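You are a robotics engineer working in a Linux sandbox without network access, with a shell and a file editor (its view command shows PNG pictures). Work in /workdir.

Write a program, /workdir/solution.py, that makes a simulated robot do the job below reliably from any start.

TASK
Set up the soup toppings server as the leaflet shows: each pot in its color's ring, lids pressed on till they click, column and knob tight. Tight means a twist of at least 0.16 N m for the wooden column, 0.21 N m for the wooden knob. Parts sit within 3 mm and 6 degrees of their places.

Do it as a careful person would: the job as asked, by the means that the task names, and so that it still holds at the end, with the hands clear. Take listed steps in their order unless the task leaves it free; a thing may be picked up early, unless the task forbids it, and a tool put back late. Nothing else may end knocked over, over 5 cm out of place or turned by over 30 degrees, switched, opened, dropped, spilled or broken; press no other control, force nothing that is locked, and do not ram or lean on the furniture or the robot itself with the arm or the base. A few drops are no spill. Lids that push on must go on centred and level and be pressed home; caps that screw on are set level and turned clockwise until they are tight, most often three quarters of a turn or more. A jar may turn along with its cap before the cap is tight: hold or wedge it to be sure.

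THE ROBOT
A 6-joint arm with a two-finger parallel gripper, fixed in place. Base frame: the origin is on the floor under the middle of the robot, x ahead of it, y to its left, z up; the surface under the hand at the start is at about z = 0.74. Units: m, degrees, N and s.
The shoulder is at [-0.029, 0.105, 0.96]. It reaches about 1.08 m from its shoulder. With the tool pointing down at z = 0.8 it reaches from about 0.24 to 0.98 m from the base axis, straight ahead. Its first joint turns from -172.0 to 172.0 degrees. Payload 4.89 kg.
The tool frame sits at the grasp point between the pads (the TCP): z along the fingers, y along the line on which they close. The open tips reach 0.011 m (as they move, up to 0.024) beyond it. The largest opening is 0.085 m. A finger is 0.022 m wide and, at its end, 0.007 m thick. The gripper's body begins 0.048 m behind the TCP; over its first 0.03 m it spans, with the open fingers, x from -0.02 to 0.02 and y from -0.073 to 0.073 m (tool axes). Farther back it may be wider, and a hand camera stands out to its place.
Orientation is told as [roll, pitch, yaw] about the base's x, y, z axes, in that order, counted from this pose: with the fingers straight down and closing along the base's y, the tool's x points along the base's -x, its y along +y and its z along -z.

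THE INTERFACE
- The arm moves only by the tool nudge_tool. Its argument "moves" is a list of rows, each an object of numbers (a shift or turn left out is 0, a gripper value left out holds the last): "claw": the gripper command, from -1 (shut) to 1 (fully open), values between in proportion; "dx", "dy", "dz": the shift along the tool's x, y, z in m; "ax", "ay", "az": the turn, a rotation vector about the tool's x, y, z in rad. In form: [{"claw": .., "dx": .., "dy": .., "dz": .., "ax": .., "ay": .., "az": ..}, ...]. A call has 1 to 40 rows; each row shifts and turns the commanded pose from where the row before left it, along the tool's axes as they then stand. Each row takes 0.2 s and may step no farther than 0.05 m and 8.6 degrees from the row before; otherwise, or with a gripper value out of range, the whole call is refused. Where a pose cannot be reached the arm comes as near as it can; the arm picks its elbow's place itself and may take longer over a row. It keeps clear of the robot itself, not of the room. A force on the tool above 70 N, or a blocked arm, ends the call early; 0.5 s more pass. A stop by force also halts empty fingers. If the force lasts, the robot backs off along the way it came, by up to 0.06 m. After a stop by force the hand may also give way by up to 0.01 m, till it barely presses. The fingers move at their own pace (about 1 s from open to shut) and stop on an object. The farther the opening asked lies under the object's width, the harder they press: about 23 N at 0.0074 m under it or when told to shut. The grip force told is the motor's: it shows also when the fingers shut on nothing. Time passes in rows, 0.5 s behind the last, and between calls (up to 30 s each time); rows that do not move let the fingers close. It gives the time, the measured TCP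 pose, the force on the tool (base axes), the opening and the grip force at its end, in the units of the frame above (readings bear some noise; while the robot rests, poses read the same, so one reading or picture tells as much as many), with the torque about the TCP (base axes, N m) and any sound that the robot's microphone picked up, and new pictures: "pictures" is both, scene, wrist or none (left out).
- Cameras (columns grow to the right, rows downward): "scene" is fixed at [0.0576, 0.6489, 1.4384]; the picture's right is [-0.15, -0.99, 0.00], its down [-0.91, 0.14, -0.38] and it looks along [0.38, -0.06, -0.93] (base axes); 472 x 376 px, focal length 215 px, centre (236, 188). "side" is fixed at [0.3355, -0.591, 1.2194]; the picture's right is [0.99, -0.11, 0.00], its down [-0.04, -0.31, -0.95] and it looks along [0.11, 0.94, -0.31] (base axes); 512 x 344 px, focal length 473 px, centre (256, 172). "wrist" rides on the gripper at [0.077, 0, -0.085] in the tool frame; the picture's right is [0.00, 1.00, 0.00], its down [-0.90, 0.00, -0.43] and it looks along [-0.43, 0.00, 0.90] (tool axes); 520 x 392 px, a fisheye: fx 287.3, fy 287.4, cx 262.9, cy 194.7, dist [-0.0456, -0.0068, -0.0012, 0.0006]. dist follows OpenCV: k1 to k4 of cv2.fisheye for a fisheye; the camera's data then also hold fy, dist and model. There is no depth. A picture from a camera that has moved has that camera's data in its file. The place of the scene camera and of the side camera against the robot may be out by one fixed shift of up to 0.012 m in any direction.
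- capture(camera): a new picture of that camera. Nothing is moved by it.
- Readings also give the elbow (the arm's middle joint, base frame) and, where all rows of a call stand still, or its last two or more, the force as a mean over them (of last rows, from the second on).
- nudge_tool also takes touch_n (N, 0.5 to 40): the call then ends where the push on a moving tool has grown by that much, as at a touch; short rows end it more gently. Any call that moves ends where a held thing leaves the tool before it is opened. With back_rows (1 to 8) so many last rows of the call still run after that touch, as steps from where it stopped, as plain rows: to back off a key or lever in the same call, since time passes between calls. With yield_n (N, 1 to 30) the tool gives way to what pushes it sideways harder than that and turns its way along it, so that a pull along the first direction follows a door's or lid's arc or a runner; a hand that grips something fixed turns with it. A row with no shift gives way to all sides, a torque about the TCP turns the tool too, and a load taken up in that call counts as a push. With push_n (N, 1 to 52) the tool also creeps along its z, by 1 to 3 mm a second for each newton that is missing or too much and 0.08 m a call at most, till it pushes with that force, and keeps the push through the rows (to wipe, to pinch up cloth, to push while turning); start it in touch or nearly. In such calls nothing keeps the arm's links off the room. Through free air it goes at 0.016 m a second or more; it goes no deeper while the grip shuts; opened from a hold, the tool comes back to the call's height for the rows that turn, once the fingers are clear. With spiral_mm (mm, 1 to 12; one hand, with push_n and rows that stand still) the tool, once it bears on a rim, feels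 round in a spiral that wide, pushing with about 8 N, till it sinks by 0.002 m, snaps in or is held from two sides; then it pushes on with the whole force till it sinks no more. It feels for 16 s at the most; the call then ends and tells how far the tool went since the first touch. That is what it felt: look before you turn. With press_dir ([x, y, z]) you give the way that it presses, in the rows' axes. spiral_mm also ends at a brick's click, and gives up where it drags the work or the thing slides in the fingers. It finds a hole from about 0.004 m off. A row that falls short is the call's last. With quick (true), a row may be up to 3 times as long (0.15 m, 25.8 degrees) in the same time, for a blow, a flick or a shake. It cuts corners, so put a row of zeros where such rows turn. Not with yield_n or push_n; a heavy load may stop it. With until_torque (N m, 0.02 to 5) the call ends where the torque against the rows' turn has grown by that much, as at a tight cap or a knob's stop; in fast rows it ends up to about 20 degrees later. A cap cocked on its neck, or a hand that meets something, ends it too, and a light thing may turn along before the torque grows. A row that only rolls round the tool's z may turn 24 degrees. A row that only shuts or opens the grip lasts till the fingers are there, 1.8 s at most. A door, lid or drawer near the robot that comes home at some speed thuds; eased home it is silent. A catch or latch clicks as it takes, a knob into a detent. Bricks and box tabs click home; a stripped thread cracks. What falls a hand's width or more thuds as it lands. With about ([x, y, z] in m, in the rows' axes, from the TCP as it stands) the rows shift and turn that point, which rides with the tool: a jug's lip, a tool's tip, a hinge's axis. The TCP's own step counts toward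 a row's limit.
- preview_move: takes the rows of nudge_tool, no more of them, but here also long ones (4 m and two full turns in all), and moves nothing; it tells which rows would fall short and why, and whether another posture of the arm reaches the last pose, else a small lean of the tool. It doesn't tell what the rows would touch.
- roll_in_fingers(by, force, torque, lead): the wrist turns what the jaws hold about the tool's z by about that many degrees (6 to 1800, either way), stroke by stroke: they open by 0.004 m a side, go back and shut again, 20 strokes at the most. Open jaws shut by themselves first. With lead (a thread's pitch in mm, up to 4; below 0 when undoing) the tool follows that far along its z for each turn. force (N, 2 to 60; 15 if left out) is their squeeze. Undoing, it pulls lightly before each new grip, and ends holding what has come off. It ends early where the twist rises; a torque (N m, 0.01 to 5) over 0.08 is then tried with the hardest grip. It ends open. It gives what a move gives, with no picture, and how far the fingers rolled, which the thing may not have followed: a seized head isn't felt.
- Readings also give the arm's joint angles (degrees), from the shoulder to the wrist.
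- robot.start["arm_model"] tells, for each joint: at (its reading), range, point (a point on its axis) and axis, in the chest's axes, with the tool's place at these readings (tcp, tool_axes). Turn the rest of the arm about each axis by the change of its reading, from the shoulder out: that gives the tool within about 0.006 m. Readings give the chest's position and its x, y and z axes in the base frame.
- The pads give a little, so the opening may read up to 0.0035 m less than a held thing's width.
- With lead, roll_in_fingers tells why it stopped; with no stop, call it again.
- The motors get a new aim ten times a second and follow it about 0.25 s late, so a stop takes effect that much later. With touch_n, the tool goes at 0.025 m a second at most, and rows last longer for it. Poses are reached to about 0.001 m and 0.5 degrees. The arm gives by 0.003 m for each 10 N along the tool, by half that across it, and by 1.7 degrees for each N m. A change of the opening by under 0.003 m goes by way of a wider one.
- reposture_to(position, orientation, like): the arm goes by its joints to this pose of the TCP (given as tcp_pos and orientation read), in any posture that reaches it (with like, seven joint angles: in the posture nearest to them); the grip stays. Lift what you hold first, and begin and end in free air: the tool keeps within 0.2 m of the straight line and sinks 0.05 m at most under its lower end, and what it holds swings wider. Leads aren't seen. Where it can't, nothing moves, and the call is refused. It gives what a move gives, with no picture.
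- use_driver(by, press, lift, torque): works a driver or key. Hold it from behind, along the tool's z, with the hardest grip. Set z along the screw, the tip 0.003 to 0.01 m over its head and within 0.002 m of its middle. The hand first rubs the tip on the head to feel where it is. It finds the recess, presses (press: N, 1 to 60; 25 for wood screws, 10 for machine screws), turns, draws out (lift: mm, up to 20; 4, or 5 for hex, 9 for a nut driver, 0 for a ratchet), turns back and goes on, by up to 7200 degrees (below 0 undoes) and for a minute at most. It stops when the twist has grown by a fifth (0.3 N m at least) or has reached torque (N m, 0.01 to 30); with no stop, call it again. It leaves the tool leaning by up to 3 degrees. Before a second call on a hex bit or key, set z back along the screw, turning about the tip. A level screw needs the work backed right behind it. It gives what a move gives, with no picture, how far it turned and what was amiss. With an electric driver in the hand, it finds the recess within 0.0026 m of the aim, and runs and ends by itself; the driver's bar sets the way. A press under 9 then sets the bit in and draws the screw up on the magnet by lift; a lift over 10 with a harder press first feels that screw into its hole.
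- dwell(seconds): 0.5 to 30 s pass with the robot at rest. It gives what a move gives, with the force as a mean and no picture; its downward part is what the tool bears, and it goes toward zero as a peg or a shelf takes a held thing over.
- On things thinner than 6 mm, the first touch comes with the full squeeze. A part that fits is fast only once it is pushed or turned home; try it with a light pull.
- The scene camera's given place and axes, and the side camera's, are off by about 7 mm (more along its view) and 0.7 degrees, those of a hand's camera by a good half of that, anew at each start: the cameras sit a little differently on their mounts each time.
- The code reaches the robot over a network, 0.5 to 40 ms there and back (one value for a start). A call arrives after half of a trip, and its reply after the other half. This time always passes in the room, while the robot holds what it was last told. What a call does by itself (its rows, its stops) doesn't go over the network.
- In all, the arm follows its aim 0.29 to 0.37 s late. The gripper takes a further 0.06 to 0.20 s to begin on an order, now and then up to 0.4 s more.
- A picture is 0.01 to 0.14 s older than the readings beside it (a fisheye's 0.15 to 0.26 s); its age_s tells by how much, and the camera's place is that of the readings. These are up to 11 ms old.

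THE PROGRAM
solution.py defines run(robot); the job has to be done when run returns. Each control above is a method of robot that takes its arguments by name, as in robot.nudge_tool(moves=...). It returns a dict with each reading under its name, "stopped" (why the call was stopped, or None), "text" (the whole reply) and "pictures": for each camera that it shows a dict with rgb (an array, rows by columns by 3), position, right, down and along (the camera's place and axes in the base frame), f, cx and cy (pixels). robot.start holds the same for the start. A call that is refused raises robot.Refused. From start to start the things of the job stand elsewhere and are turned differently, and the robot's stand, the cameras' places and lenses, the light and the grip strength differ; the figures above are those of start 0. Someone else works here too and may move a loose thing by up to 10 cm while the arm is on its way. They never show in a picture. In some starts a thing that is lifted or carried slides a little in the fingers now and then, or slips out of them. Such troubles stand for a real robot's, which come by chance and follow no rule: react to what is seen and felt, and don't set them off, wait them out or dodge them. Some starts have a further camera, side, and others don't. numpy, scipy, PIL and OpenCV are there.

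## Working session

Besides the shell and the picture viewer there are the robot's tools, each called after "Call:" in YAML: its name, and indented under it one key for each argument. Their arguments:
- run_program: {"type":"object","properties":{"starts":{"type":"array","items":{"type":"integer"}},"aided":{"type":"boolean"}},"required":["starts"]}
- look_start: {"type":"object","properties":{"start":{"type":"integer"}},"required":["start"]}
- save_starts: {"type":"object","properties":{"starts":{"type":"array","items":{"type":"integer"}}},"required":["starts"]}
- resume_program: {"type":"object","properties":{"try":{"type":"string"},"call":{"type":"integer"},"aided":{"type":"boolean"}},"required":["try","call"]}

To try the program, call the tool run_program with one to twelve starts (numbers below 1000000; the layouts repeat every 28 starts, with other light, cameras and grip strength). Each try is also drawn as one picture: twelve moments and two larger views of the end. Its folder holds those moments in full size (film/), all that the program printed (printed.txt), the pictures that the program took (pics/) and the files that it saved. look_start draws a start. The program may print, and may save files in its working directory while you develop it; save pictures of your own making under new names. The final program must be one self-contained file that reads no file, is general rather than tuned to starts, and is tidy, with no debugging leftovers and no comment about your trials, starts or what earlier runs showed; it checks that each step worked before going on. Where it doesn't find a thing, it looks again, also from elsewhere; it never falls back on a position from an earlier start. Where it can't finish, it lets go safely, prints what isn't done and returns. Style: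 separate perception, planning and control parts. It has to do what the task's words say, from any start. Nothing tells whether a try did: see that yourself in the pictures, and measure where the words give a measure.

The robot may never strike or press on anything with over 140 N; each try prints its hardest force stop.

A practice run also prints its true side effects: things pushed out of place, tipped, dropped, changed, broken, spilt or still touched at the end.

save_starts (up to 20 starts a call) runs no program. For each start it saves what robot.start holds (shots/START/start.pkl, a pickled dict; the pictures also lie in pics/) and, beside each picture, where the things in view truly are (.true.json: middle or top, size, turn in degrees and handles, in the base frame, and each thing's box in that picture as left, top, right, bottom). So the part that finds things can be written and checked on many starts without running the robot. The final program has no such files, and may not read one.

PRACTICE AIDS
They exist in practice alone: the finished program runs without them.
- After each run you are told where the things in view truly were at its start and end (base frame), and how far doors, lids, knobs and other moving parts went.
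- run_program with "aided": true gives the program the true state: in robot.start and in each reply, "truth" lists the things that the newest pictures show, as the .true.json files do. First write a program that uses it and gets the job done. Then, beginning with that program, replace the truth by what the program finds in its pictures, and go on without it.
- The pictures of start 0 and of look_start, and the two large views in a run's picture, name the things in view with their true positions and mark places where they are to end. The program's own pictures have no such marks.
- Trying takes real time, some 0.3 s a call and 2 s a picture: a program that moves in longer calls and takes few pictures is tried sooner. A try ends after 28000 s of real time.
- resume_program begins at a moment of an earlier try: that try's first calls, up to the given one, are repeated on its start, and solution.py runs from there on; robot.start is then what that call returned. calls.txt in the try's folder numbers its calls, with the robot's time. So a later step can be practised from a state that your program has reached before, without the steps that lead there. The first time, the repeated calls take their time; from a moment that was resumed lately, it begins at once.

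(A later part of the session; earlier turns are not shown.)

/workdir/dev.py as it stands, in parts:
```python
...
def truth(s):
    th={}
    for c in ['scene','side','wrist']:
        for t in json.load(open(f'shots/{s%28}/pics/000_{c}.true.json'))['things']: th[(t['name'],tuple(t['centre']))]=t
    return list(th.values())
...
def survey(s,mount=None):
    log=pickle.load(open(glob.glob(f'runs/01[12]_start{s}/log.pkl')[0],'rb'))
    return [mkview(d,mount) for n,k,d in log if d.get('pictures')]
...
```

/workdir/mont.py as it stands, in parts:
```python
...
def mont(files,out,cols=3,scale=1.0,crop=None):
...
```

```bash
cd /workdir && cat src/d_camera.py src/e_find.py
```

```text
# ======================================================================================
# Perception: cameras and edge fitting
# ======================================================================================

class View:
    """One picture with its camera. For the hand camera, mount corrects the camera's given pose."""

    def __init__(self, picture, tool=None, opening=None, mount=None):
        self.rgb = np.asarray(picture["rgb"])
        self.image = cv2.GaussianBlur(self.rgb.astype(np.float32), (0, 0), 0.6)
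        axes = np.array([picture["right"], picture["down"], picture["along"]], float).T
        self.given = frame(picture["position"], Rotation.from_matrix(axes).as_matrix())
        self.mount = np.eye(4) if mount is None else mount
        self.focal = np.array([picture["f"], picture.get("fy", picture["f"])], float)
        self.centre = np.array([picture["cx"], picture["cy"]], float)
        self.dist = picture["dist"] if picture.get("model") == "fisheye" else None
        self.tool, self.opening = tool, opening

    def free(self):
        """The pixels that show the room, not the gripper or the lens's rim."""
        rows, cols = self.rgb.shape[:2]
        pixels = np.mgrid[:rows:4, :cols:4][::-1].transpose(1, 2, 0) + 1.5
        free = self.in_picture(pixels, 2) & ~self.behind_gripper(self.eye + self.rays(pixels))
        free = cv2.erode(free.astype(np.float32), np.ones((3, 3)))
        return cv2.resize(free, (cols, rows), interpolation=cv2.INTER_NEAREST)

    @property
    def pose(self):
        return self.given @ self.mount

    @property
    def eye(self):
        return place_of(self.pose)

    def _bend(self, theta):
        square = theta * theta
        k = self.dist
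        return 1 + square * (k[0] + square * (k[1] + square * (k[2] + square * k[3])))

    def project(self, points):
        q = apply(inverse(self.pose), points)
        if self.dist is None:
            scale = 1 / np.maximum(q[..., 2], 1e-3)
        else:
            r = np.maximum(np.hypot(q[..., 0], q[..., 1]), 1e-9)
            theta = np.minimum(np.arctan2(r, q[..., 2]), 1.6)
            scale = theta * self._bend(theta) / r
        return self.centre + self.focal * q[..., :2] * scale[..., None]

    def rays(self, pixels):
        xy = (np.asarray(pixels, float) - self.centre) / self.focal
        if self.dist is None:
            depth = np.ones(xy.shape[:-1])
        else:
            bent = np.maximum(np.linalg.norm(xy, axis=-1), 1e-9)
            theta = bent
            for _ in range(8):
                theta = bent / self._bend(theta)
            depth = bent / np.tan(theta)
        return unit(np.concatenate([xy, depth[..., None]], axis=-1)) @ self.pose[:3, :3].T

    def on_level(self, pixels, z):
        """Where the pixels' rays meet the level plane at height z."""
        rays = self.rays(pixels)
        return self.eye + rays * ((z - self.eye[2]) / np.minimum(rays[..., 2:], -1e-3))

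    def in_picture(self, pixels, margin=4):
        rows, cols = self.rgb.shape[:2]
        inside = ((pixels >= margin) & (pixels <= (cols - 1 - margin, rows - 1 - margin))).all(axis=-1)
        if self.dist is not None:
            inside &= np.linalg.norm(pixels - self.centre, axis=-1) < 0.98 * self.focal[0] - margin
        return inside

    def behind_gripper(self, points):
        """Which points the gripper hides."""
        hidden = np.zeros(points.shape[:-1], bool)
        if self.tool is None:
            return hidden
        to_tool = inverse(self.tool)
        eye = apply(to_tool, self.eye)
        spans = apply(to_tool, points) - eye
        spans = np.where(np.abs(spans) < 1e-9, 1e-9, spans)
        for low, high in gripper_boxes(self.opening):
            a, b = (low - eye) / spans, (high - eye) / spans
            enter, leave = np.minimum(a, b).max(axis=-1), np.maximum(a, b).min(axis=-1)
            hidden |= (enter < leave) & (enter < 1) & (leave > 0)
        return hidden

    def shows(self, points, margin=4):
        return self.in_picture(self.project(points), margin) & ~self.behind_gripper(points)

    def sample(self, pixels, image=None):
        """The picture's values at any array of pixel positions."""
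        image = self.image if image is None else image
        flat = pixels.reshape(-1, 2).astype(np.float32)
        grid = np.zeros((len(flat) // 1024 + 1, 1024, 2), np.float32)
        grid.reshape(-1, 2)[:len(flat)] = flat
        values = cv2.remap(image, grid, None, cv2.INTER_LINEAR, borderMode=cv2.BORDER_REPLICATE)
        return values.reshape((-1,) + image.shape[2:])[:len(flat)].reshape(pixels.shape[:-1] + image.shape[2:])


def visible_edges(body, pose, view, others=(), spacing=0.002):
    """The edge points of a body (shapes with their poses in it) that the view shows, with tangents."""
    solids = solids_of(body, pose)
    points, tangents, outward = [], [], []
    for shape, where in solids:
        if shape.rims or shape.sides:
            p, t, n = shape.edges(apply(inverse(where), view.eye), spacing)
            points.append(apply(where, p))
            tangents.append(t @ where[:3, :3].T)
            outward.append(n @ where[:3, :3].T)
    points, tangents, outward = map(np.concatenate, (points, tangents, outward))
    keep = view.shows(points)
    lifted = points + 0.0005 * outward
    for shape, where in solids + list(others):
        back = inverse(where)
        keep[keep] = ~shape.hides(apply(back, lifted[keep]), apply(back, view.eye))
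    return points[keep], tangents[keep]


class EdgeProbe:
    """The colour edges that cross the normals of a body's projected outline in one view."""

    STEP = 0.5

    def __init__(self, view, points, tangents, reach, contrast):
        self.view, self.points = view, points
        pixels = view.project(points)
        along = unit(view.project(points + 1e-4 * tangents) - pixels)
        normals = along[:, ::-1] * (1, -1)
        # Pixels that an edge moves along its normal for each metre that its point moves.
        self.gain = np.stack([np.sum((view.project(points + 1e-4 * axis) - pixels) * normals, axis=1)
                              for axis in np.eye(3)], axis=1) / 1e-4
        self.steps = np.arange(-reach, reach + self.STEP / 2, self.STEP)
        wide = np.arange(-reach - 1, reach + 1 + self.STEP / 2, self.STEP)
        line = pixels[:, None] + wide[None, :, None] * normals[:, None]
        left, middle, right = (view.sample(line + side * along[:, None]) for side in (-1.2, 0, 1.2))
        mean = (left + middle + right) / 3
        light = np.sqrt(np.clip(mean[:, 1:-1].mean(axis=2), 30, None) / 120)
        across = np.linalg.norm(mean[:, 2:] - mean[:, :-2], axis=2) / light
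        askew = np.linalg.norm(right - left, axis=2)[:, 1:-1] / 2.4 / light
        a, b, c = across[:, :-2], across[:, 1:-1], across[:, 2:]
        peak = (b >= a) & (b > c)
        self.offsets = self.steps + self.STEP * np.where(peak, (a - c) / np.minimum(a - 2 * b + c, -1e-6) / 2, 0)
        clear = np.maximum(b - 1.5 * askew[:, 1:-1], 0)
        self.strength = np.where(peak, clear ** 2 / (clear ** 2 + contrast ** 2), 0)
        self.strength *= np.sqrt(b / np.maximum(b.max(axis=1, keepdims=True), 1e-6)) * 0.5 + 0.5

    def pull(self, offsets, blur):
        """Toward which offset each point is drawn from its present one, and how firmly."""
        weights = self.strength * np.exp(-0.5 * ((self.offsets - offsets[:, None]) / blur) ** 2)
        total = weights.sum(axis=1)
        return (weights * self.offsets).sum(axis=1) / (total + 1e-9), total / (total + 0.25)

    def support(self, offsets, blur):
        """The mean edge strength for each row of candidate offsets."""
        kernel = np.exp(-0.5 * ((self.offsets[:, None] - self.steps[None, :, None]) / blur) ** 2)
        table = (kernel * self.strength[:, None]).max(axis=2)
        index = np.round((offsets - self.steps[0]) / self.STEP).astype(int)
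        inside = (index >= 0) & (index < len(self.steps))
        return (table[np.arange(len(table)), np.clip(index, 0, len(self.steps) - 1)] * inside).sum(axis=-1)


def nudged(pose, change):
    """The pose shifted by change[:3] and turned about its origin by the rotation vector change[3:]."""
    return frame(place_of(pose) + change[:3], Rotation.from_rotvec(change[3:]).as_matrix() @ pose[:3, :3])


def edge_probes(body, pose, views, reach, others=(), contrast=10.0, spacing=0.002):
    probes = []
    for view in views:
        points, tangents = visible_edges(body, pose, view, others, spacing)
        if len(points) > 3:
            probes.append(EdgeProbe(view, points, tangents, reach, contrast))
    return probes


def edge_score(body, pose, views, **options):
    """The share of the body's outline that lies on edges of the pictures."""
    probes = edge_probes(body, pose, views, 3, **options)
    total = sum(len(p.points) for p in probes)
    return sum(p.support(np.zeros(len(p.points)), 0.9) for p in probes) / max(total, 30)


def fit_edges(body, pose, views, spread, blurs=(2.5, 1.5, 1.0, 0.7), mount_spread=None, prior=None, **options):
    """Moves the body onto the pictures' edges; returns its pose.

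    spread is how far the pose may be from the prior: x, y, z in metres, then the turns about them
    in degrees. With mount_spread (metres, degrees) the views' camera mount is fitted too.
    """
    sigma = np.r_[spread[:3], np.radians(spread[3:])]
    if mount_spread is not None:
        sigma = np.r_[sigma, [mount_spread[0]] * 3, [np.radians(mount_spread[1])] * 3]
    stiffness = 1 / np.maximum(sigma, 1e-7) ** 2
    prior = pose if prior is None else prior
    for blur in blurs:
        probes = edge_probes(body, pose, views, np.ceil(2.5 * blur + 1), **options)
        if not probes:
            break
        jacobians = []
        for p in probes:
            columns = [p.gain, np.cross(p.points - place_of(pose), p.gain)]
            if mount_spread is not None:
                axes = p.view.given[:3, :3]
                columns += [-p.gain @ axes, -np.cross(p.points - p.view.eye, p.gain) @ axes]
            jacobians.append(np.hstack(columns))
        away = np.r_[place_of(pose) - place_of(prior), Rotation.from_matrix(pose[:3, :3] @ prior[:3, :3].T).as_rotvec()]
        if mount_spread is not None:
            mount = views[0].mount
            away = np.r_[away, place_of(mount), Rotation.from_matrix(mount[:3, :3]).as_rotvec()]
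        change = np.zeros(len(sigma))
        for _ in range(10):
            normal, right = np.diag(stiffness), -stiffness * away
            for p, jacobian in zip(probes, jacobians):
                target, weight = p.pull(jacobian @ change, blur)
                weighted = jacobian.T * weight / (2.0 + blur ** 2)
                normal, right = normal + weighted @ jacobian, right + weighted @ target
            change = np.linalg.solve(normal, right)
        pose = nudged(pose, change[:6])
        if mount_spread is not None:
            mount = nudged(views[0].mount, change[6:])
            for view in views:
                view.mount = mount
    return pose


def slide_search(body, pose, views, span, step=0.001, axes=np.eye(3)[:2], blur=1.2, **options):
    """The body's pose after the best shift along the given axes, each by up to span."""
    nearest = min(np.linalg.norm(view.eye - place_of(pose)) / view.focal[0] for view in views)
    probes = edge_probes(body, pose, views, np.ceil(1.5 * span / nearest + 2), **options)
    ticks = np.arange(-span, span + step / 2, step)
    shifts = np.array(list(itertools.product(ticks, repeat=len(axes)))) @ axes
    if not probes:
        return pose
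    score = sum(p.support(shifts @ p.gain.T, blur) for p in probes)
    return moved(pose, shifts[np.argmax(score)])



# ======================================================================================
# Perception: finding and measuring the things
# ======================================================================================

def ramp(values, low, high):
    return np.clip((values - low) / (high - low), 0, 1)


def to_hsv(rgb):
    """Hue in degrees, saturation and value from 0 to 1."""
    flat = np.asarray(rgb, np.float32).reshape(-1, 1, 3) / 255
    return np.moveaxis(cv2.cvtColor(flat, cv2.COLOR_RGB2HSV).reshape(np.shape(rgb)), -1, 0)


def chroma(rgb):
    """The colour without its brightness."""
    levels = np.log(rgb + 8)
    return levels - levels.mean(axis=-1, keepdims=True)


def paleness(rgb):
    _, saturation, value = to_hsv(rgb)
    return ramp(saturation, 0.36, 0.22) * ramp(value, 0.15, 0.3)


def tint(rgb, colour):
    """How much each pixel has the colour's hue."""
    hue, saturation, _ = to_hsv(rgb)
    width = {"yellow": 10, "orange": 9, "red": 12}.get(colour, 30)
    return np.exp(-0.5 * (wrap(hue - HUES[colour]) / width) ** 2) * ramp(saturation, 0.12, 0.4)


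def wood_colour(view):
    hue, saturation, value = to_hsv(view.image)
    wood = (hue > 10) & (hue < 45) & (saturation > 0.3) & (saturation < 0.75) & (value > 0.2) & (view.free > 0)
    return np.median(view.image[wood if wood.sum() > 200 else view.free > 0], axis=0)


def relative_levels(view):
    """The logarithm of each pixel's colour over that of the table's wood."""
    return np.log((view.image + 8) / (wood_colour(view) + 8)).astype(np.float32)


def vividness(view):
    hue, _, value = to_hsv(view.image)
    white = paleness(view.image) * ramp(value, 0.45, 0.65) * ramp(np.abs(wrap(hue - HUES["purple"])), 60, 90)
    apart = np.linalg.norm(chroma(view.image) - chroma(wood_colour(view)), axis=2)
    return ramp(apart, 0.12, 0.35) * (1 - white)


def whiteness(view):
    return relative_levels(view)[..., 2]


def darkness(view):
    return -relative_levels(view).mean(axis=2)


class Plan:
    """A square grid on the table, onto which pictures are laid as if seen from above."""

    COARSE = 8

    def __init__(self, centre, half, cell=0.0025):
        self.cell = cell
        count = int(np.ceil(2 * half / cell / self.COARSE))
        ticks = (np.arange(count) - (count - 1) / 2) * cell * self.COARSE
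        self.coarse = np.stack(np.meshgrid(centre[0] + ticks, centre[1] + ticks), axis=-1)
        self.xy = self.fine(self.coarse)

    def fine(self, values):
        return cv2.resize(values.astype(np.float32), None, fx=self.COARSE, fy=self.COARSE)

    def lay(self, view, image, z):
        """The image's values on the level z, and how well the view shows each cell."""
        points = np.dstack([self.coarse, np.full(self.coarse.shape[:2], z)])
        pixels = self.fine(view.project(points))
        steepness = self.fine(unit(points - view.eye)[..., 2] ** 4)
        return (cv2.remap(image.astype(np.float32), pixels, None, cv2.INTER_LINEAR),
                cv2.remap(view.free, pixels, None, cv2.INTER_NEAREST) * steepness)

    def _kernel(self, radius):
        size = int(radius / self.cell) + 2
        y, x = np.mgrid[-size:size + 1, -size:size + 1] * self.cell
        return np.hypot(x, y), np.arctan2(y, x)

    @staticmethod
    def _filter(values, kernel):
        return cv2.filter2D(values.astype(np.float32), -1, kernel.astype(np.float32), borderType=cv2.BORDER_CONSTANT)

    def band_means(self, views, images, z, bands):
        """For each band (inner and outer radius round every cell), the images' mean on the level z."""
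        laid = [self.lay(view, image, z) for view, image in zip(views, images)]
        total, weight = sum(values * w for values, w in laid), sum(w for _, w in laid)
        means = []
        for inner, outer in bands:
            radius, _ = self._kernel(outer)
            kernel = (radius >= inner) & (radius <= outer)
            means.append(self._filter(total, kernel) / (self._filter(weight, kernel) + 0.03 * kernel.sum()))
        return means

    def circle_votes(self, views, images, z, size):
        """How much of a circle round each cell runs along edges of the pictures."""
        straight = diagonal = weight = 0
        for view, image in zip(views, images):
            values, w = self.lay(view, image, z)
            gx, gy = cv2.Sobel(values, -1, 1, 0, scale=1 / 8), cv2.Sobel(values, -1, 0, 1, scale=1 / 8)
            xx, yy, xy = (np.einsum("ijk,ijk->ij", a, b) for a, b in ((gx, gx), (gy, gy), (gx, gy)))
            scale = w / (xx + yy + 0.06 ** 2)
            straight, diagonal, weight = straight + (xx - yy) * scale, diagonal + 2 * xy * scale, weight + w
        radius, angle = self._kernel(size + self.cell)
        kernel = np.exp(-0.5 * ((radius - size) / (0.6 * self.cell)) ** 2)
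        kernel /= kernel.sum()
        votes = self._filter(straight, kernel * np.cos(2 * angle)) + self._filter(diagonal, kernel * np.sin(2 * angle))
        return votes / (self._filter(weight, kernel) + 0.15)

    def peaks(self, score, apart, least, count):
        """The highest scores with their places (x, y), best first."""
        score, found = score.copy(), []
        while len(found) < count and score.max() > least:
            xy = self.xy.reshape(-1, 2)[np.argmax(score)].astype(float)
            found.append((xy, float(score.max())))
            score[np.linalg.norm(self.xy - xy, axis=-1) < apart] = -np.inf
        return found


def circle(radius, height=0.0, count=24):
    return np.array([radius * heading(360 * i / count) + height * UP for i in range(count)])


RING_TOPS = np.array([apply(place, circle(0.0277, 0.008)) for place in RING_PLACES])


def ring_tints(pose, view):
    """How much of each ring has its own colour in the picture."""
    points = apply(pose, RING_TOPS)
    rgb, seen = view.sample(view.project(points)), view.shows(points)
    return np.array([np.mean(tint(rgb[i], colour) * seen[i]) for i, colour in enumerate(HUES)])


def find_server(view, table):
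    """The server's rough pose from one picture, with a score; (None, 0) where it does not show."""
    plan = Plan(view.on_level(view.centre, table), 0.8, 0.004)
    inside, around = plan.band_means([view], [paleness(view.image)], table + SLAB_HEIGHT, [(0, 0.11), (0.122, 0.145)])
    best = None, 0.0
    for xy, _ in plan.peaks(inside - around, 0.08, 0.2, 5):
        pose = shift(*xy, table + SLAB_HEIGHT)
        for step, yaws in ((0.0, range(0, 360, 6)), (0.006, (-6, 0, 6)), (0.003, (-3, 0, 3)), (0.0015, (-1, 0, 1))):
            shifts = set(itertools.product((-step, 0, step), (-step, 0, step), (0,)))
            pose = max((moved(pose, s) @ turn("z", yaw) for s in sorted(shifts) for yaw in yaws),
                       key=lambda p: ring_tints(p, view).sum())
        score = float(np.sort(ring_tints(pose, view))[:4].mean())
        if score > best[1]:
            best = pose, score
    return best


def calibrate(server, views):
    """Fits the server's pose and the hand camera's mount to views from several sides."""
    server = fit_edges(SERVER, server, views, (0.01, 0.01, 0.005, 0, 0, 3), blurs=(6, 4), spacing=0.004)
    return fit_edges(SERVER, server, views, (0.01, 0.01, 0.01, 0, 0, 3), blurs=(4, 2.5, 1.5, 1, 0.7),
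                     mount_spread=(0.004, 0.5), spacing=0.003)


def find_leaflet(views, server, facing):
    """The pose of the leaflet that stands somewhere behind the server, with a score."""
    images = [(paleness(view.image) * ramp(whiteness(view), 0.3, 0.6)).astype(np.float32) for view in views]

    def score(poses, inset):
        half = LEAFLET_WIDTH / 2
        lower = [(np.array([0, y, 0]), LEAFLET_SLOPE) for y in np.linspace(-0.9 * half, 0.9 * half, 8)]
        sides = [(s * LEAFLET_SLOPE + (0, side * half, 0), np.array([0, -side, 0]))
                 for s in (0.02, 0.05, 0.08) for side in (-1, 1)]
        points = np.array([[p + inset * inward, p - inset * inward] for p, inward in lower + sides])
        points = np.einsum("nij,pkj->npki", poses[:, :3, :3], points) + poses[:, None, None, :3, 3]
        total = count = 0
        for view, image in zip(views, images):
            pixels = view.project(points)
            values, seen = view.sample(pixels, image), view.sample(pixels, view.free).min(axis=2)
            seen *= view.in_picture(pixels).all(axis=2)
            total, count = total + (values[..., 0] - values[..., 1]) * seen, count + seen
        return (total / (count + 0.3)).mean(axis=1)

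    pose, best = shift(*server[:2, 3], server[2, 3] - SLAB_HEIGHT) @ turn("z", facing) @ shift(0.28), 0.0
    for step, counts, twist, turns in ((0.02, (9, 11), 5.0, 6), (0.007, (3, 3), 1.5, 3), (0.002, (4, 4), 0.4, 4)):
        grid = itertools.product(*(range(-n, n + 1) for n in counts + (turns,)))
        twists = {k: turn("z", k * twist) for k in range(-turns, turns + 1)}
        poses = np.array([pose @ shift(i * step, j * step) @ twists[k] for i, j, k in grid])
        scores = score(poses, step + 0.002)
        pose, best = poses[np.argmax(scores)], float(scores.max())
    return pose, best


@dataclasses.dataclass
class Look:
    """How a kind of part stands out from the table."""
    feature: object
    bands: list               # height, the band that has the feature, and the bands that have not
    rim: tuple = ()           # radius and height of a clear circle
    may_lean: bool = False    # it may lie with one side on a board's edge


LOOKS = {
    "pot": Look(vividness, [(0.015, (0, 0.022), (0.035, 0.05)), (0.045, (0, 0.024), (0.03, 0.045))],
                (0.025, 0.0475), True),
    "lid": Look(whiteness, [(0.011, (0.019, 0.027), (0, 0.013), (0.034, 0.042))], (0.029, 0.011), True),
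    "dish": Look(whiteness, [(0.02, (0, 0.045), (0.056, 0.07))], (0.05, 0.022), True),
    "column": Look(darkness, [(h, (0, 0.01), (0.018, 0.032)) for h in (0.015, 0.04, 0.065, 0.09)]),
    "knob": Look(darkness, [(0.01, (0, 0.009), (0.018, 0.03)), (0.03, (0, 0.013), (0.02, 0.032))]),
    "spoon": Look(darkness, [(h, (0, 0.007), (0.012, 0.022)) for h in (0.01, 0.022)]),
}


def free_cells(plan, scene, without=None):
    """Where no known thing stands."""
    free = scene.leaflet_distance(np.dstack([plan.xy, np.full(plan.xy.shape[:2], scene.table)])) > 0.01
    for shape, pose in scene.solids(without):
        free &= np.linalg.norm(plan.xy - apply(pose, shape.height / 2 * UP)[:2], axis=2) > shape.radius + 0.006
    return free


def spot(kind, views, plan, table, allowed, count):
    """Rough poses where the pictures suggest a part of this kind, with scores, best first."""
    look = LOOKS[kind]
    features = [look.feature(view) for view in views]
    contrasts = []
    for height, *bands in look.bands:
        inside, *outside = plan.band_means(views, features, table + BOARD / 2 + height, bands)
        contrasts.append(np.clip(inside - np.max(outside, axis=0), 0, 1))
    score = (np.mean(contrasts, axis=0) + np.min(contrasts, axis=0)) / 2
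    if look.rim:
        levels = [relative_levels(view) for view in views]
        radius, height = look.rim
        votes = np.max([plan.circle_votes(views, levels, table + foot + height, radius) for foot in (0, BOARD)], axis=0)
        score = np.sqrt(cv2.dilate(score, np.ones((3, 3))) * np.maximum(votes, 0))
    return [(shift(*xy, table + BOARD / 2), value) for xy, value in plan.peaks(score * allowed, 0.03, 0.1, count)]


def best_views(part, views, count=5):
    """The nearest of the views that show the part."""
    shown = [view for view in views if view.shows(part.middle, 12)]
    return sorted(shown, key=lambda view: np.linalg.norm(view.eye - part.middle))[:count]


def neighbours(part, solids, reach=0.13):
    return [(shape, pose) for shape, pose in solids if flat_distance(place_of(pose), part.middle) < reach + shape.radius]


def measure(part, views, others, lean=True):
    """The part's pose fitted to the views from its present one, and the share of its edges that match."""
    options = dict(others=neighbours(part, others), spacing=0.002 if part.shape.radius > 0.02 else 0.0012)
    blurs = (3.5, 2.2, 1.3, 0.8)
    upright = frame(place_of(part.pose), swing(part.pose[:3, 2], UP) @ part.pose[:3, :3])
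    top = shift(z=part.shape.height)
    upright = moved(upright, place_of(part.pose @ top) - place_of(upright @ top))
    levels = [fit_edges(part.body, moved(upright, dz * UP), views, (0.004, 0.004, 0.004, 0, 0, 0), blurs, **options)
              for dz in (-BOARD / 2, BOARD / 2)]
    best = max(((pose, edge_score(part.body, pose, views, **options)) for pose in levels), key=lambda item: item[1])
    level = best[0]
    if lean and LOOKS[part.kind].may_lean:
        leaning = [level @ top @ turn("z", a) @ turn("x", 14) @ turn("z", -a) @ inverse(top) for a in range(0, 360, 45)]
        leaning = sorted(leaning, key=lambda pose: -edge_score(part.body, pose, views, **options))[:2]
        for start in leaning + [part.pose]:
            pose = fit_edges(part.body, start, views, (0.008, 0.008, 0.005, 8, 8, 0), blurs, **options)
            score = edge_score(part.body, pose, views, **options)
            if tilt_of(pose) > 4 and score > best[1] + 0.01:
                best = pose, score
    return best


def pot_side(pose, view, heights, others):
    """The colours of a pot's wall every two degrees round it, and how squarely the view shows them."""
    points = apply(pose, np.array([circle(0.0252, height, 180) for height in heights]))
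    facing = np.sum(unit(view.eye - points) * (circle(1.0, 0, 180) @ pose[:3, :3].T), axis=2)
    weight = ramp(facing, 0.15, 0.8) * view.shows(points)
    for shape, where in others:
        back = inverse(where)
        weight[weight > 0] *= ~shape.hides(apply(back, points[weight > 0]), apply(back, view.eye))
    return view.sample(view.project(points)), weight.min(axis=0) / np.linalg.norm(view.eye - place_of(pose))


def pot_tints(part, others):
    """How well the pot's wall matches each colour."""
    total, count = np.zeros(len(HUES)), 1e-6
    for view in part.views:
        rgb, weight = pot_side(part.pose, view, (0.008, 0.011, 0.039, 0.042), neighbours(part, others))
        total += [np.sum(tint(rgb, colour).mean(axis=0) * weight) for colour in HUES]
        count += weight.sum()
    return total / count


def read_label(part, views, others):
    """The pot's pose turned so that the label lies on its -y, and whether the views settle that."""
    total, weight = np.zeros(180), np.zeros(180)
    for view in views:
        rgb, w = pot_side(part.pose, view, (0.020, 0.023, 0.026, 0.029, 0.038, 0.041), neighbours(part, others))
        band, wall = chroma(rgb[:4].mean(axis=0)), chroma(rgb[4:].mean(axis=0))
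        paper = ramp(np.linalg.norm(band - wall, axis=1) / np.maximum(np.linalg.norm(wall, axis=1), 0.3), 0.25, 0.7)
        total, weight = total + paper * w ** 2, weight + w ** 2
    yaws = np.arange(0, 360, 0.5)
    label = ramp(np.abs(wrap(np.arange(0, 360, 2) - yaws[:, None] + 90)), LABEL_ARC / 2 + 3, LABEL_ARC / 2 - 3)
    misfit = np.sum(weight * (label - total / np.maximum(weight, 1e-9)) ** 2, axis=1)
    yaw = np.degrees(np.angle(np.sum(np.exp(1j * np.radians(yaws) - (misfit - misfit.min()) / 0.5))))
    margin = misfit[np.abs(wrap(yaws - yaw)) > 9].min() - misfit.min()
    return part.pose @ turn("z", yaw), float(margin)


def detect(kind, views, plan, scene, count, without=None):
    """Parts of this kind that stand where no known thing does, with scores, best first."""
    others, found = scene.solids(without), []
    for pose, strength in spot(kind, views, plan, scene.table, free_cells(plan, scene, without), count):
        part = Part(kind, pose, in_holder=kind == "spoon")
        part.views = best_views(part, views)
        if part.views:
            part.pose, match = measure(part, part.views, others, lean=strength > 0.3)
            found.append((part, float(np.sqrt(strength * match))))
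    return sorted(found, key=lambda item: -item[1])
```

```bash
cd /workdir && cat src/g_kinematics.py src/i_control.py dev.py t_surv.py t_dark.py e6.py
```

```text
# ======================================================================================
# Planning: reach and clearance
# ======================================================================================

POINTING_DOWN = frame(axes=np.diag([-1.0, 1.0, -1.0]))


def tool_pose(position, yaw, pitch=0.0, roll=0.0):
    """A tool pose that points down, then leans about its own y (pitch) and x (roll).

    With pitch 0 the hand camera stands behind the TCP and looks along the yaw.
    """
    return frame(position) @ turn("z", yaw) @ POINTING_DOWN @ turn("y", pitch) @ turn("x", roll)


class Kinematics:
    """The arm's build, taken from the robot's own model."""

    def __init__(self, start):
        model = start["arm_model"]
        chest = frame(start["chest position"], np.array(start["chest axes"]).T)
        points, axes = apply(chest, model["point"]), np.array(model["axis"]) @ chest[:3, :3].T
        tcp = apply(chest, model["tcp"])
        across = axes[1]
        in_plane = lambda v: np.linalg.norm(v - (v @ across) * across)
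        self.origin = np.r_[points[0, :2], points[1, 2]]
        self.upper, self.lower = in_plane(points[3] - points[1]), in_plane(points[4] - points[3])
        self.offset = (points[5] - self.origin) @ across
        self.side = (points[5] - points[4]) @ across
        self.link = abs((points[6] - points[5]) @ axes[5])
        self.hand = (tcp - points[5]) @ axes[6]
        self.roll_limit = min(np.abs(model["range"][6]))

    def posture(self, pose):
        """(how far the arm is from stretched out or folded, the last joint's angle, the wrist's points)."""
        z = pose[:3, 2]
        centre = place_of(pose) - self.hand * z
        span = centre - self.origin
        radius = max(np.hypot(span[0], span[1]), self.offset + 1e-3)
        pan = bearing(span) - np.degrees(np.arcsin(self.offset / radius))
        across = heading(pan + 90)
        link = unit(np.cross(z, across))
        wrist = centre - self.link * link
        distance = np.linalg.norm(wrist - self.offset * across - self.origin)
        spare = min(self.upper + self.lower - distance, distance - 0.2)
        roll = np.degrees(np.arctan2(pose[:3, 1] @ link, -pose[:3, 0] @ link))
        return spare, float(roll), np.array([centre, wrist, wrist - self.side * across])

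    def reaches(self, pose, spare=0.008, roll_margin=5.0):
        room, roll, _ = self.posture(pose)
        return room >= spare and abs(roll) <= self.roll_limit - roll_margin

    def between(self, a, b, share):
        """The pose part of the way from a to b, with the wrist rolling the way that its joint allows."""
        position = place_of(a) + share * (place_of(b) - place_of(a))
        z = unit(a[:3, 2] + share * (b[:3, 2] - a[:3, 2]))
        pose = frame(position, swing(a[:3, 2], z) @ a[:3, :3])
        roll_a, roll_b = self.posture(a)[1], self.posture(b)[1]
        return pose @ turn("z", roll_a + share * (roll_b - roll_a) - self.posture(pose)[1])


# ======================================================================================
# Control
# ======================================================================================

FULL_OPENING = 0.085


class Arm:
    """Moves the tool by absolute poses, and keeps the newest readings."""

    MAX_ROWS = 40

    def __init__(self, robot):
        self.robot = robot
        self.kinematics = Kinematics(robot.start)
        self.reading = robot.start
        self.aim = self.pose
        self.mount = np.eye(4)

    @property
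    def pose(self):
        axes = Rotation.from_euler("xyz", self.reading["orientation"], degrees=True).as_matrix()
        return frame(self.reading["tcp_pos"], axes) @ POINTING_DOWN

    @property
    def opening(self):
        return self.reading["gripper_width"]

    @property
    def force(self):
        return np.array(self.reading.get("mean force", self.reading["force"]), float)

    def call(self, name, **arguments):
        self.reading = getattr(self.robot, name)(**arguments)
        return self.reading

    def rows_to(self, target, step=0.045, twist=7.5):
        """The rows that lead from the present aim to the target."""
        kin = self.kinematics
        roll = abs(kin.posture(target)[1] - kin.posture(self.aim)[1])
        count = int(np.ceil(max(np.linalg.norm(place_of(target) - place_of(self.aim)) / step, roll / twist,
                                angle_between(target[:3, 2], self.aim[:3, 2]) / twist, 1)))
        while True:
            poses = [self.aim] + [kin.between(self.aim, target, (i + 1) / count) for i in range(count)]
            steps = [inverse(a) @ b for a, b in zip(poses, poses[1:])]
            turns = [Rotation.from_matrix(s[:3, :3]).as_rotvec() for s in steps]
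            if np.degrees(np.linalg.norm(turns, axis=1).max()) <= twist + 0.5:
                return [dict(zip(("dx", "dy", "dz", "ax", "ay", "az"), map(float, np.r_[place_of(s), t])))
                        for s, t in zip(steps, turns)]
            count += 1

    def move(self, *targets, step=0.045, twist=7.5, opening=None, rest=0, pictures="none", **options):
        """Goes through the targets; returns why it was stopped, or None."""
        rows = []
        for target in targets:
            rows += self.rows_to(target, step, twist)
            self.aim = target
        rows += [{} for _ in range(rest)]
        if opening is not None:
            rows[0]["claw"] = self.claw(opening)
        while rows:
            batch, rows = rows[:self.MAX_ROWS], rows[self.MAX_ROWS:]
            self.call("nudge_tool", moves=batch, pictures="none" if rows else pictures, **options)
            if self.reading["stopped"]:
                self.aim = self.pose
                return self.reading["stopped"]
        return None

    @staticmethod
    def claw(opening):
        return float(np.clip(2 * opening / FULL_OPENING - 1, -1, 1))

    def set_opening(self, opening, pictures="none"):
        self.call("nudge_tool", moves=[{"claw": self.claw(opening)}], pictures=pictures)
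        return self.opening

    def view(self):
        """The hand camera's picture of the present moment."""
        if "wrist" in (self.reading.get("pictures") or {}):
            picture = self.reading["pictures"]["wrist"]
        else:
            picture = self.robot.capture(camera="wrist")["pictures"]["wrist"]
        return View(picture, self.pose, self.opening, self.mount)

from sol import *
import pickle, json, glob
from mont import mont
R0=np.diag([-1.,1,-1])
def toolpose(r): return frame(r['tcp_pos'],Rotation.from_euler('xyz',r['orientation'],degrees=True).as_matrix()@R0)
def mkview(r,mount=None): return View(r['pictures']['wrist'],toolpose(r),r['gripper_width'],mount)
def overlay(view,items,scale=3,size=None,others=(),centre=None):
    im=cv2.resize(view.rgb[:,:,::-1],None,fx=scale,fy=scale,interpolation=cv2.INTER_CUBIC)
    allp=[]
    for body,pose in items:
        p,_=visible_edges(body,pose,view,others,0.002)
        uv=(view.project(p)+0.5)*scale-0.5; allp.append(uv)
        for u in uv: cv2.circle(im,(int(u[0]*16),int(u[1]*16)),10,(255,255,0),-1,cv2.LINE_AA,4)
    if size:
        allp=np.concatenate(allp)
        c=(allp.min(0)+allp.max(0))/2 if len(allp) else (view.project(place_of(items[0][1]))*scale)
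        if centre is not None: c=view.project(np.array(centre,float))*scale
        M=np.float32([[1,0,int(size/2-c[0])],[0,1,int(size/2-c[1])]])
        im=cv2.warpAffine(im,M,(size,size))
    return im
def fit_dims(make,x0,views,sig,blurs=(2,1.5,1,0.7,0.7),**kw):
    """make(x)->(body,pose). dims through numeric derivative of unfiltered edge points"""
    x=np.array(x0,float);sig=np.array(sig,float)
    for blur in blurs:
        N=np.diag(1/sig**2);data=[]
        body,pose=make(x)
        for v in views:
            p,t=visible_edges(body,pose,v,(),0.0015)
            if len(p)<4: continue
            pr=EdgeProbe(v,p,t,np.ceil(2.5*blur+1),kw.get('contrast',10))
            def allpts(b,po):
                return np.concatenate([apply(po@l,s.edges(apply(inverse(po@l),v.eye),0.0015)[0]) for s,l in b if s.rims or s.sides])
            from scipy.spatial import cKDTree
            J=[]
            for i in range(len(x)):
                y=x.copy();y[i]+=1e-3;q=allpts(*make(y));_,j=cKDTree(q).query(p)
                J.append(np.clip(np.sum((q[j]-p)*pr.gain,1)/1e-3,-10,10))
            data.append((pr,np.array(J).T))
        ch=np.zeros(len(x))
        for _ in range(15):
            A=N.copy();b=-(x-x0)/sig**2
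            for pr,J in data:
                t,w=pr.pull(J@ch,blur);A+=(J.T*w)@J/2;b+=(J.T*w)@t/2
            ch=np.linalg.solve(A,b)
        x=x+ch
    return x,np.sqrt(np.diag(np.linalg.inv(A)))
def truth(s):
    th={}
    for c in ['scene','side','wrist']:
        for t in json.load(open(f'shots/{s%28}/pics/000_{c}.true.json'))['things']: th[(t['name'],tuple(t['centre']))]=t
    return list(th.values())
SURV=[1,2,3,4,5,6,7,8,9,10,11,12,15,16,19,21]
def survey(s,mount=None):
    log=pickle.load(open(glob.glob(f'runs/01[12]_start{s}/log.pkl')[0],'rb'))
    return [mkview(d,mount) for n,k,d in log if d.get('pictures')]
def tpose(t):
    return shift(*t['centre'])@turn('z',t['yaw'])
def tserver(s):
    t=[t for t in truth(s) if 'server' in t['name']][0]
    return shift(*t['centre'][:2],.762)@turn('z',t['yaw'])
def mstr(m): return f"{np.round(m[:3,3]*1000,1)} {np.round(np.degrees(Rotation.from_matrix(m[:3,:3]).as_rotvec()),2)}"
np.set_printoptions(suppress=True,linewidth=200,precision=4)
from dev import *
import time,sys,os
CAL=pickle.load(open('calib.pkl','rb'))
for s in eval(os.environ.get('S','SURV')):
    if s==15: continue
    S,m=CAL[s];V=survey(s,m);T=truth(s);t0=time.time()
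    sc=Scene(S);b=bearing(place_of(S)-[.06,0,0])
    sc.leaflet,ls=find_leaflet(V[:8],S,b)
    print(s,'leaflet',place_of(sc.leaflet).round(3),round(yaw_of(sc.leaflet),1),round(ls,2),round(time.time()-t0,1))
    plan=Plan(place_of(S),.72)
    for kind,n in COUNTS.items():
        t0=time.time()
        f=detect(kind,V,plan,sc,n+2);line=f'{s} {kind}:'
        for j,(p,score) in enumerate(f):
            t=min(T,key=lambda t:flat_distance(t['centre'],p.middle));d=np.linalg.norm(t['centre']-p.middle)
            tag=t['name'].split()[-1] if d<.03 else '?'
            line+=' |' if j==n else ''
            line+=f" {'+' if tag==kind else tag}{score*100:.0f}"
            if tag==kind: line+=f"({d*1000:.0f}"+(f",t{t['tilt']}/{tilt_of(p.pose):.0f}" if t['tilt'] or tilt_of(p.pose)>1 else '')
            if tag==kind=='pot':
                ti=pot_tints(p,sc.solids());o=np.argsort(-ti);P,mg=read_label(p,p.views,sc.solids())
                line+=f",{t['name'][:3]}={list(HUES)[o[0]][:3]}{ti[o[0]]*100:.0f}/{ti[o[1]]*100:.0f},y{wrap(yaw_of(P)-t['yaw']):.0f}m{mg:.1f}"
            if tag==kind: line+=')'
            if kind in('column','knob') and j==0: line+=f"{place_of(p.pose).round(3)}"
        sc.parts+=[p for p,_ in f[:n]]
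        print(line,f'{time.time()-t0:.0f}s',flush=True)
    pickle.dump((S,sc.leaflet,[(p.kind,p.pose) for p in sc.parts]),open(f'v/scene{s}.pkl','wb'))
from dev import *
import time,sys,os
CAL=pickle.load(open('calib.pkl','rb'))
for s in eval(os.environ.get('S','SURV')):
    if s==15: continue
    S,m=CAL[s];V=survey(s,m);T=truth(s);t0=time.time()
    sc=Scene(S);b=bearing(place_of(S)-[.06,0,0])
    sc.leaflet,ls=find_leaflet(V[:8],S,b)
    plan=Plan(place_of(S),.72)
    for t in T:
        k=t['name'].split()[-1]
        if k in('pot','dish'): sc.parts.append(Part(k,shift(*t['centre'][:2],t['foot_top_z'][0])))
    for kind,n in (('lid',6),('column',1)): sc.parts+=[p for p,_ in detect(kind,V,plan,sc,n)]
    for kind in ('spoon','knob'):
        line=f'{s} {kind}:'
        for pose,st in spot(kind,V,plan,sc.table,free_cells(plan,sc),7):
            p=Part(kind,pose,in_holder=kind=='spoon');vs=best_views(p,V)
            if not vs: continue
            p.pose,mt=measure(p,vs,sc.solids())
            t=min(T,key=lambda t:flat_distance(t['centre'],p.middle));d=flat_distance(t['centre'],p.middle)
            tag=t['name'].split()[-1][0] if d<.02 else '?'
            line+=f" {tag}{st*100:.0f}/{mt*100:.0f}z{p.pose[2,3]*1000-740:.0f}n{len(vs)}"+(f'{place_of(p.pose)[:2].round(2)}' if tag=='?' and mt>.3 else '')
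        print(line,flush=True)
def experiment(r):
    a=Arm(r)
    k=a.kinematics
    pics=r.start['pictures']
    views=[View(pics['scene']),a.view()]
    found=[f for f in (find_server(v,TABLE_GUESS) for v in views) if f]
    S=max(found,key=lambda f:f[1])[0]

    b=bearing(place_of(S)-k.origin)
    H=1.06
    a.move(moved(a.aim,(max(H-a.aim[2,3],0))*UP))
    spots=[(.72,-33),(.72,-12),(.72,12),(.72,33),(.44,42),(.44,14),(.44,-14),(.44,-42)]
    for rad,db in spots:
        p=k.origin+rad*heading(b+db);p[2]=H
        a.move(tool_pose(p,b+db),step=.049,twist=8,rest=2,pictures='wrist')
    c=place_of(S)
    for yaw,pitch,roll,h in ((-110,10,0,.2),(-50,25,0,.16),(0,-10,0,.13),(0,10,20,.18),(50,25,0,.22),(110,10,-15,.16)):
        t=tool_pose([0,0,0],b+yaw,pitch,roll)
        cam=t@shift(.077,0,-.085)
        look=t[:3,:3]@unit([-.30,0,.95])
        p=c-look*(h+.085)/-look[2]-place_of(cam)
        a.move(frame(p,t[:3,:3]),step=.049,twist=8,rest=2,pictures='wrist')
QUIET=True
```

View /workdir/start0/pics/000_scene.png

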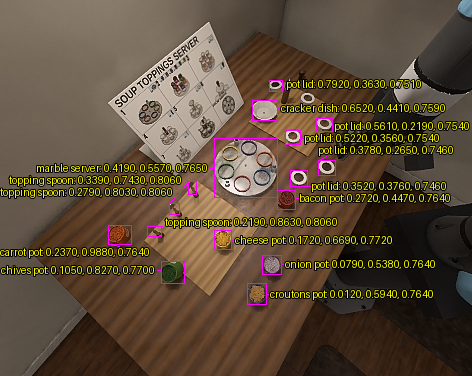

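```bash
cd /workdir && python3 - <<'E'
from dev import *
V=survey(2)
ims=[v.rgb[:,:,::-1] for v in V[:8]]
mont(ims,'v/surv2.png',4,0.9)
for t in truth(2): print(t)
E
cat mont.py; cat e5.py | head -120
```

```text
{'name': 'marble server', 'centre': [0.509, 0.487, 0.765], 'size': [0.226, 0.226, 0.05], 'yaw': -144.0, 'tilt': 0, 'foot_top_z': [0.74, 0.79], 'box': [390, 30, 516, 192]}
{'name': 'cheese pot', 'centre': [0.169, 0.859, 0.764], 'size': [0.05, 0.05, 0.048], 'yaw': 53.0, 'tilt': 0, 'foot_top_z': [0.74, 0.788]}
{'name': 'chives pot', 'centre': [0.121, 0.465, 0.764], 'size': [0.05, 0.05, 0.048], 'yaw': 111.0, 'tilt': 0, 'foot_top_z': [0.74, 0.788]}
{'name': 'bacon pot', 'centre': [0.26, 0.711, 0.772], 'size': [0.05, 0.05, 0.048], 'yaw': -72.0, 'tilt': 0, 'foot_top_z': [0.748, 0.796], 'box': [526, 21, 534, 35]}
{'name': 'croutons pot', 'centre': [0.088, 0.734, 0.764], 'size': [0.05, 0.05, 0.048], 'yaw': 75.0, 'tilt': 0, 'foot_top_z': [0.74, 0.788]}
{'name': 'carrot pot', 'centre': [0.27, 0.334, 0.764], 'size': [0.05, 0.05, 0.048], 'yaw': -73.0, 'tilt': 0, 'foot_top_z': [0.74, 0.788], 'box': [350, -76, 423, -18]}
{'name': 'onion pot', 'centre': [0.297, 0.58, 0.772], 'size': [0.05, 0.05, 0.048], 'yaw': 19.0, 'tilt': 0, 'foot_top_z': [0.748, 0.796], 'box': [474, -21, 538, 53]}
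{'name': 'topping spoon', 'centre': [0.29, 0.792, 0.806], 'size': [0.023, 0.009, 0.115], 'yaw': -45.0, 'tilt': 0, 'foot_top_z': [0.748, 0.863]}
{'name': 'topping spoon', 'centre': [0.35, 0.732, 0.806], 'size': [0.023, 0.009, 0.115], 'yaw': -45.0, 'tilt': 0, 'foot_top_z': [0.748, 0.863]}
{'name': 'topping spoon', 'centre': [0.41, 0.672, 0.806], 'size': [0.023, 0.009, 0.115], 'yaw': -45.0, 'tilt': 0, 'foot_top_z': [0.748, 0.863], 'box': [532, 82, 556, 105]}
{'name': 'cracker dish', 'centre': [0.355, 0.253, 0.751], 'size': [0.099, 0.097, 0.022], 'yaw': 21.0, 'tilt': 0, 'foot_top_z': [0.74, 0.762], 'box': [285, -43, 376, 34]}
{'name': 'pot lid', 'centre': [0.662, 0.211, 0.754], 'size': [0.059, 0.059, 0.012], 'yaw': 143.0, 'tilt': 0, 'foot_top_z': [0.748, 0.759], 'box': [270, 193, 309, 231]}
{'name': 'pot lid', 'centre': [0.894, 0.379, 0.746], 'size': [0.059, 0.059, 0.012], 'yaw': 99.0, 'tilt': 0, 'foot_top_z': [0.74, 0.752], 'box': [350, 297, 376, 321]}
{'name': 'pot lid', 'centre': [0.842, 0.11, 0.746], 'size': [0.059, 0.059, 0.012], 'yaw': 153.0, 'tilt': 0, 'foot_top_z': [0.74, 0.751], 'box': [212, 282, 245, 307]}
{'name': 'pot lid', 'centre': [0.606, 0.116, 0.751], 'size': [0.059, 0.059, 0.012], 'yaw': -165.0, 'tilt': 10, 'foot_top_z': [0.738, 0.763], 'box': [201, 154, 243, 196]}
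{'name': 'pot lid', 'centre': [0.638, -0.001, 0.746], 'size': [0.059, 0.059, 0.012], 'yaw': 106.0, 'tilt': 0, 'foot_top_z': [0.74, 0.751], 'box': [132, 176, 167, 214]}
import sys,cv2,numpy as np
def mont(files,out,cols=3,scale=1.0,crop=None):
    ims=[]
    for f in files:
        im=cv2.imread(f) if isinstance(f,str) else f
        if crop: im=im[crop[1]:crop[3],crop[0]:crop[2]]
        im=cv2.resize(im,None,fx=scale,fy=scale,interpolation=cv2.INTER_CUBIC if scale>1 else cv2.INTER_AREA)
        if isinstance(f,str): cv2.putText(im,f.split('/')[-1][:-4],(4,14),0,0.5,(0,255,255),1)
        ims.append(im)
    h=max(i.shape[0] for i in ims);w=max(i.shape[1] for i in ims)
    ims=[cv2.copyMakeBorder(i,0,h-i.shape[0],0,w-i.shape[1],0) for i in ims]
    while len(ims)%cols: ims.append(np.zeros_like(ims[0]))
    cv2.imwrite(out,np.vstack([np.hstack(ims[i:i+cols]) for i in range(0,len(ims),cols)]))
if __name__=='__main__':
    mont(sys.argv[4:],sys.argv[1],int(sys.argv[2]),float(sys.argv[3]))
def experiment(r):
    a=Arm(r)
    T=lambda x,y,z,yaw=45,p=0,ro=0: tool_pose([x,y,z],yaw,p,ro)
    M=nudged(np.eye(4),np.r_[.0029,.0008,-.0025,np.radians([-.35,.12,-.25])]);a.mount=M
    def settle(t):
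        for i in range(5):
            e=place_of(t)-place_of(a.pose)
            if np.hypot(e[0],e[1])<.0005: break
            a.move(moved(a.aim,.6*e*[1,1,0]))
    a.move(moved(a.aim,.0*UP),rest=1)
    DISH=[(Shape([(3.3,0),(34,0),(50,22),(46,22),(30,4),(3.3,4)],rims=[2,3,4,5],sides=[]),np.eye(4))]
    v=a.view();g=shift(.6487,.4385,.926)
    p=fit_edges(DISH,g,[v],[.004]*3+[4,4,0],(4,2.5,1.5,1,.7))
    print(place_of(p),p[:3,2],edge_score(DISH,p,[v]))
    hold=inverse(a.pose)@p
    tg=lambda z: shift(.41916,.55686,z)@inverse(hold)
    a.move(tg(.93),tg(.888),rest=2);settle(tg(.888));a.view()
    a.move(moved(a.aim,-.025*UP),step=.002,touch_n=2,pictures='wrist');print(place_of(a.pose@hold))
    if (a.pose@hold)[2,3]>.871:
        d=a.pose[:3,:3].T@-UP
        a.call('nudge_tool',moves=[{}]*3,push_n=4,spiral_mm=3,press_dir=list(d),pictures='wrist');a.aim=a.pose;print(place_of(a.pose@hold))
        a.move(moved(a.aim,-.025*UP),step=.002,touch_n=2,pictures='wrist');print(place_of(a.pose@hold))
    a.set_opening(.012)
    a.move(a.aim@shift(0,0,-.04),step=.01)
    a.move(T(.41916,.55686,.97),rest=2,pictures='wrist',opening=.05)
    print('knob')
    k=(.8254,.2409)
    a.move(T(*k,.97,20),T(*k,.79,20),rest=2,pictures='wrist');settle(a.aim)
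    a.set_opening(0,'wrist');z0=a.pose[2,3]-.74
    a.move(T(*k,.97,20),T(.41916,.55686,.97),T(.41916,.55686,.887+z0),rest=2,pictures='wrist');settle(a.aim)
    a.move(moved(a.aim,-.02*UP),touch_n=3,step=.002,pictures='wrist');print('foot',a.pose[2,3]-z0)
    a.call('nudge_tool',moves=[{}]*3,push_n=8,spiral_mm=3,pictures='wrist');print('foot',a.pose[2,3]-z0)
    a.aim=a.pose
    for i in range(7):
        a.move(a.aim@turn('z',140),twist=7.5,until_torque=.12)
        if a.reading['stopped']: break
        a.set_opening(.04)
        a.move(T(.41916,.55686,a.pose[2,3],45+140))
        a.set_opening(0)
        a.move(T(.41916,.55686,a.pose[2,3],45),twist=7.5,until_torque=.12)
        if a.reading['stopped']: break
    for i in range(10):
        a.move(a.aim@turn('z',4),twist=1.3)
    a.set_opening(.05)
    a.move(T(.41916,.55686,.99),rest=2,pictures='wrist')
    print('spoon')
    s=(.279,.803)
    a.move(T(*s,.99,-45),T(*s,.89,-45),rest=2,pictures='wrist',opening=.03)
    a.move(T(*s,.83,-45),step=.005,touch_n=3,pictures='wrist')
    a.set_opening(0,'wrist')
    a.move(T(*s,.87,-45),step=.005,rest=2,pictures='wrist');r.capture(camera='side')
```

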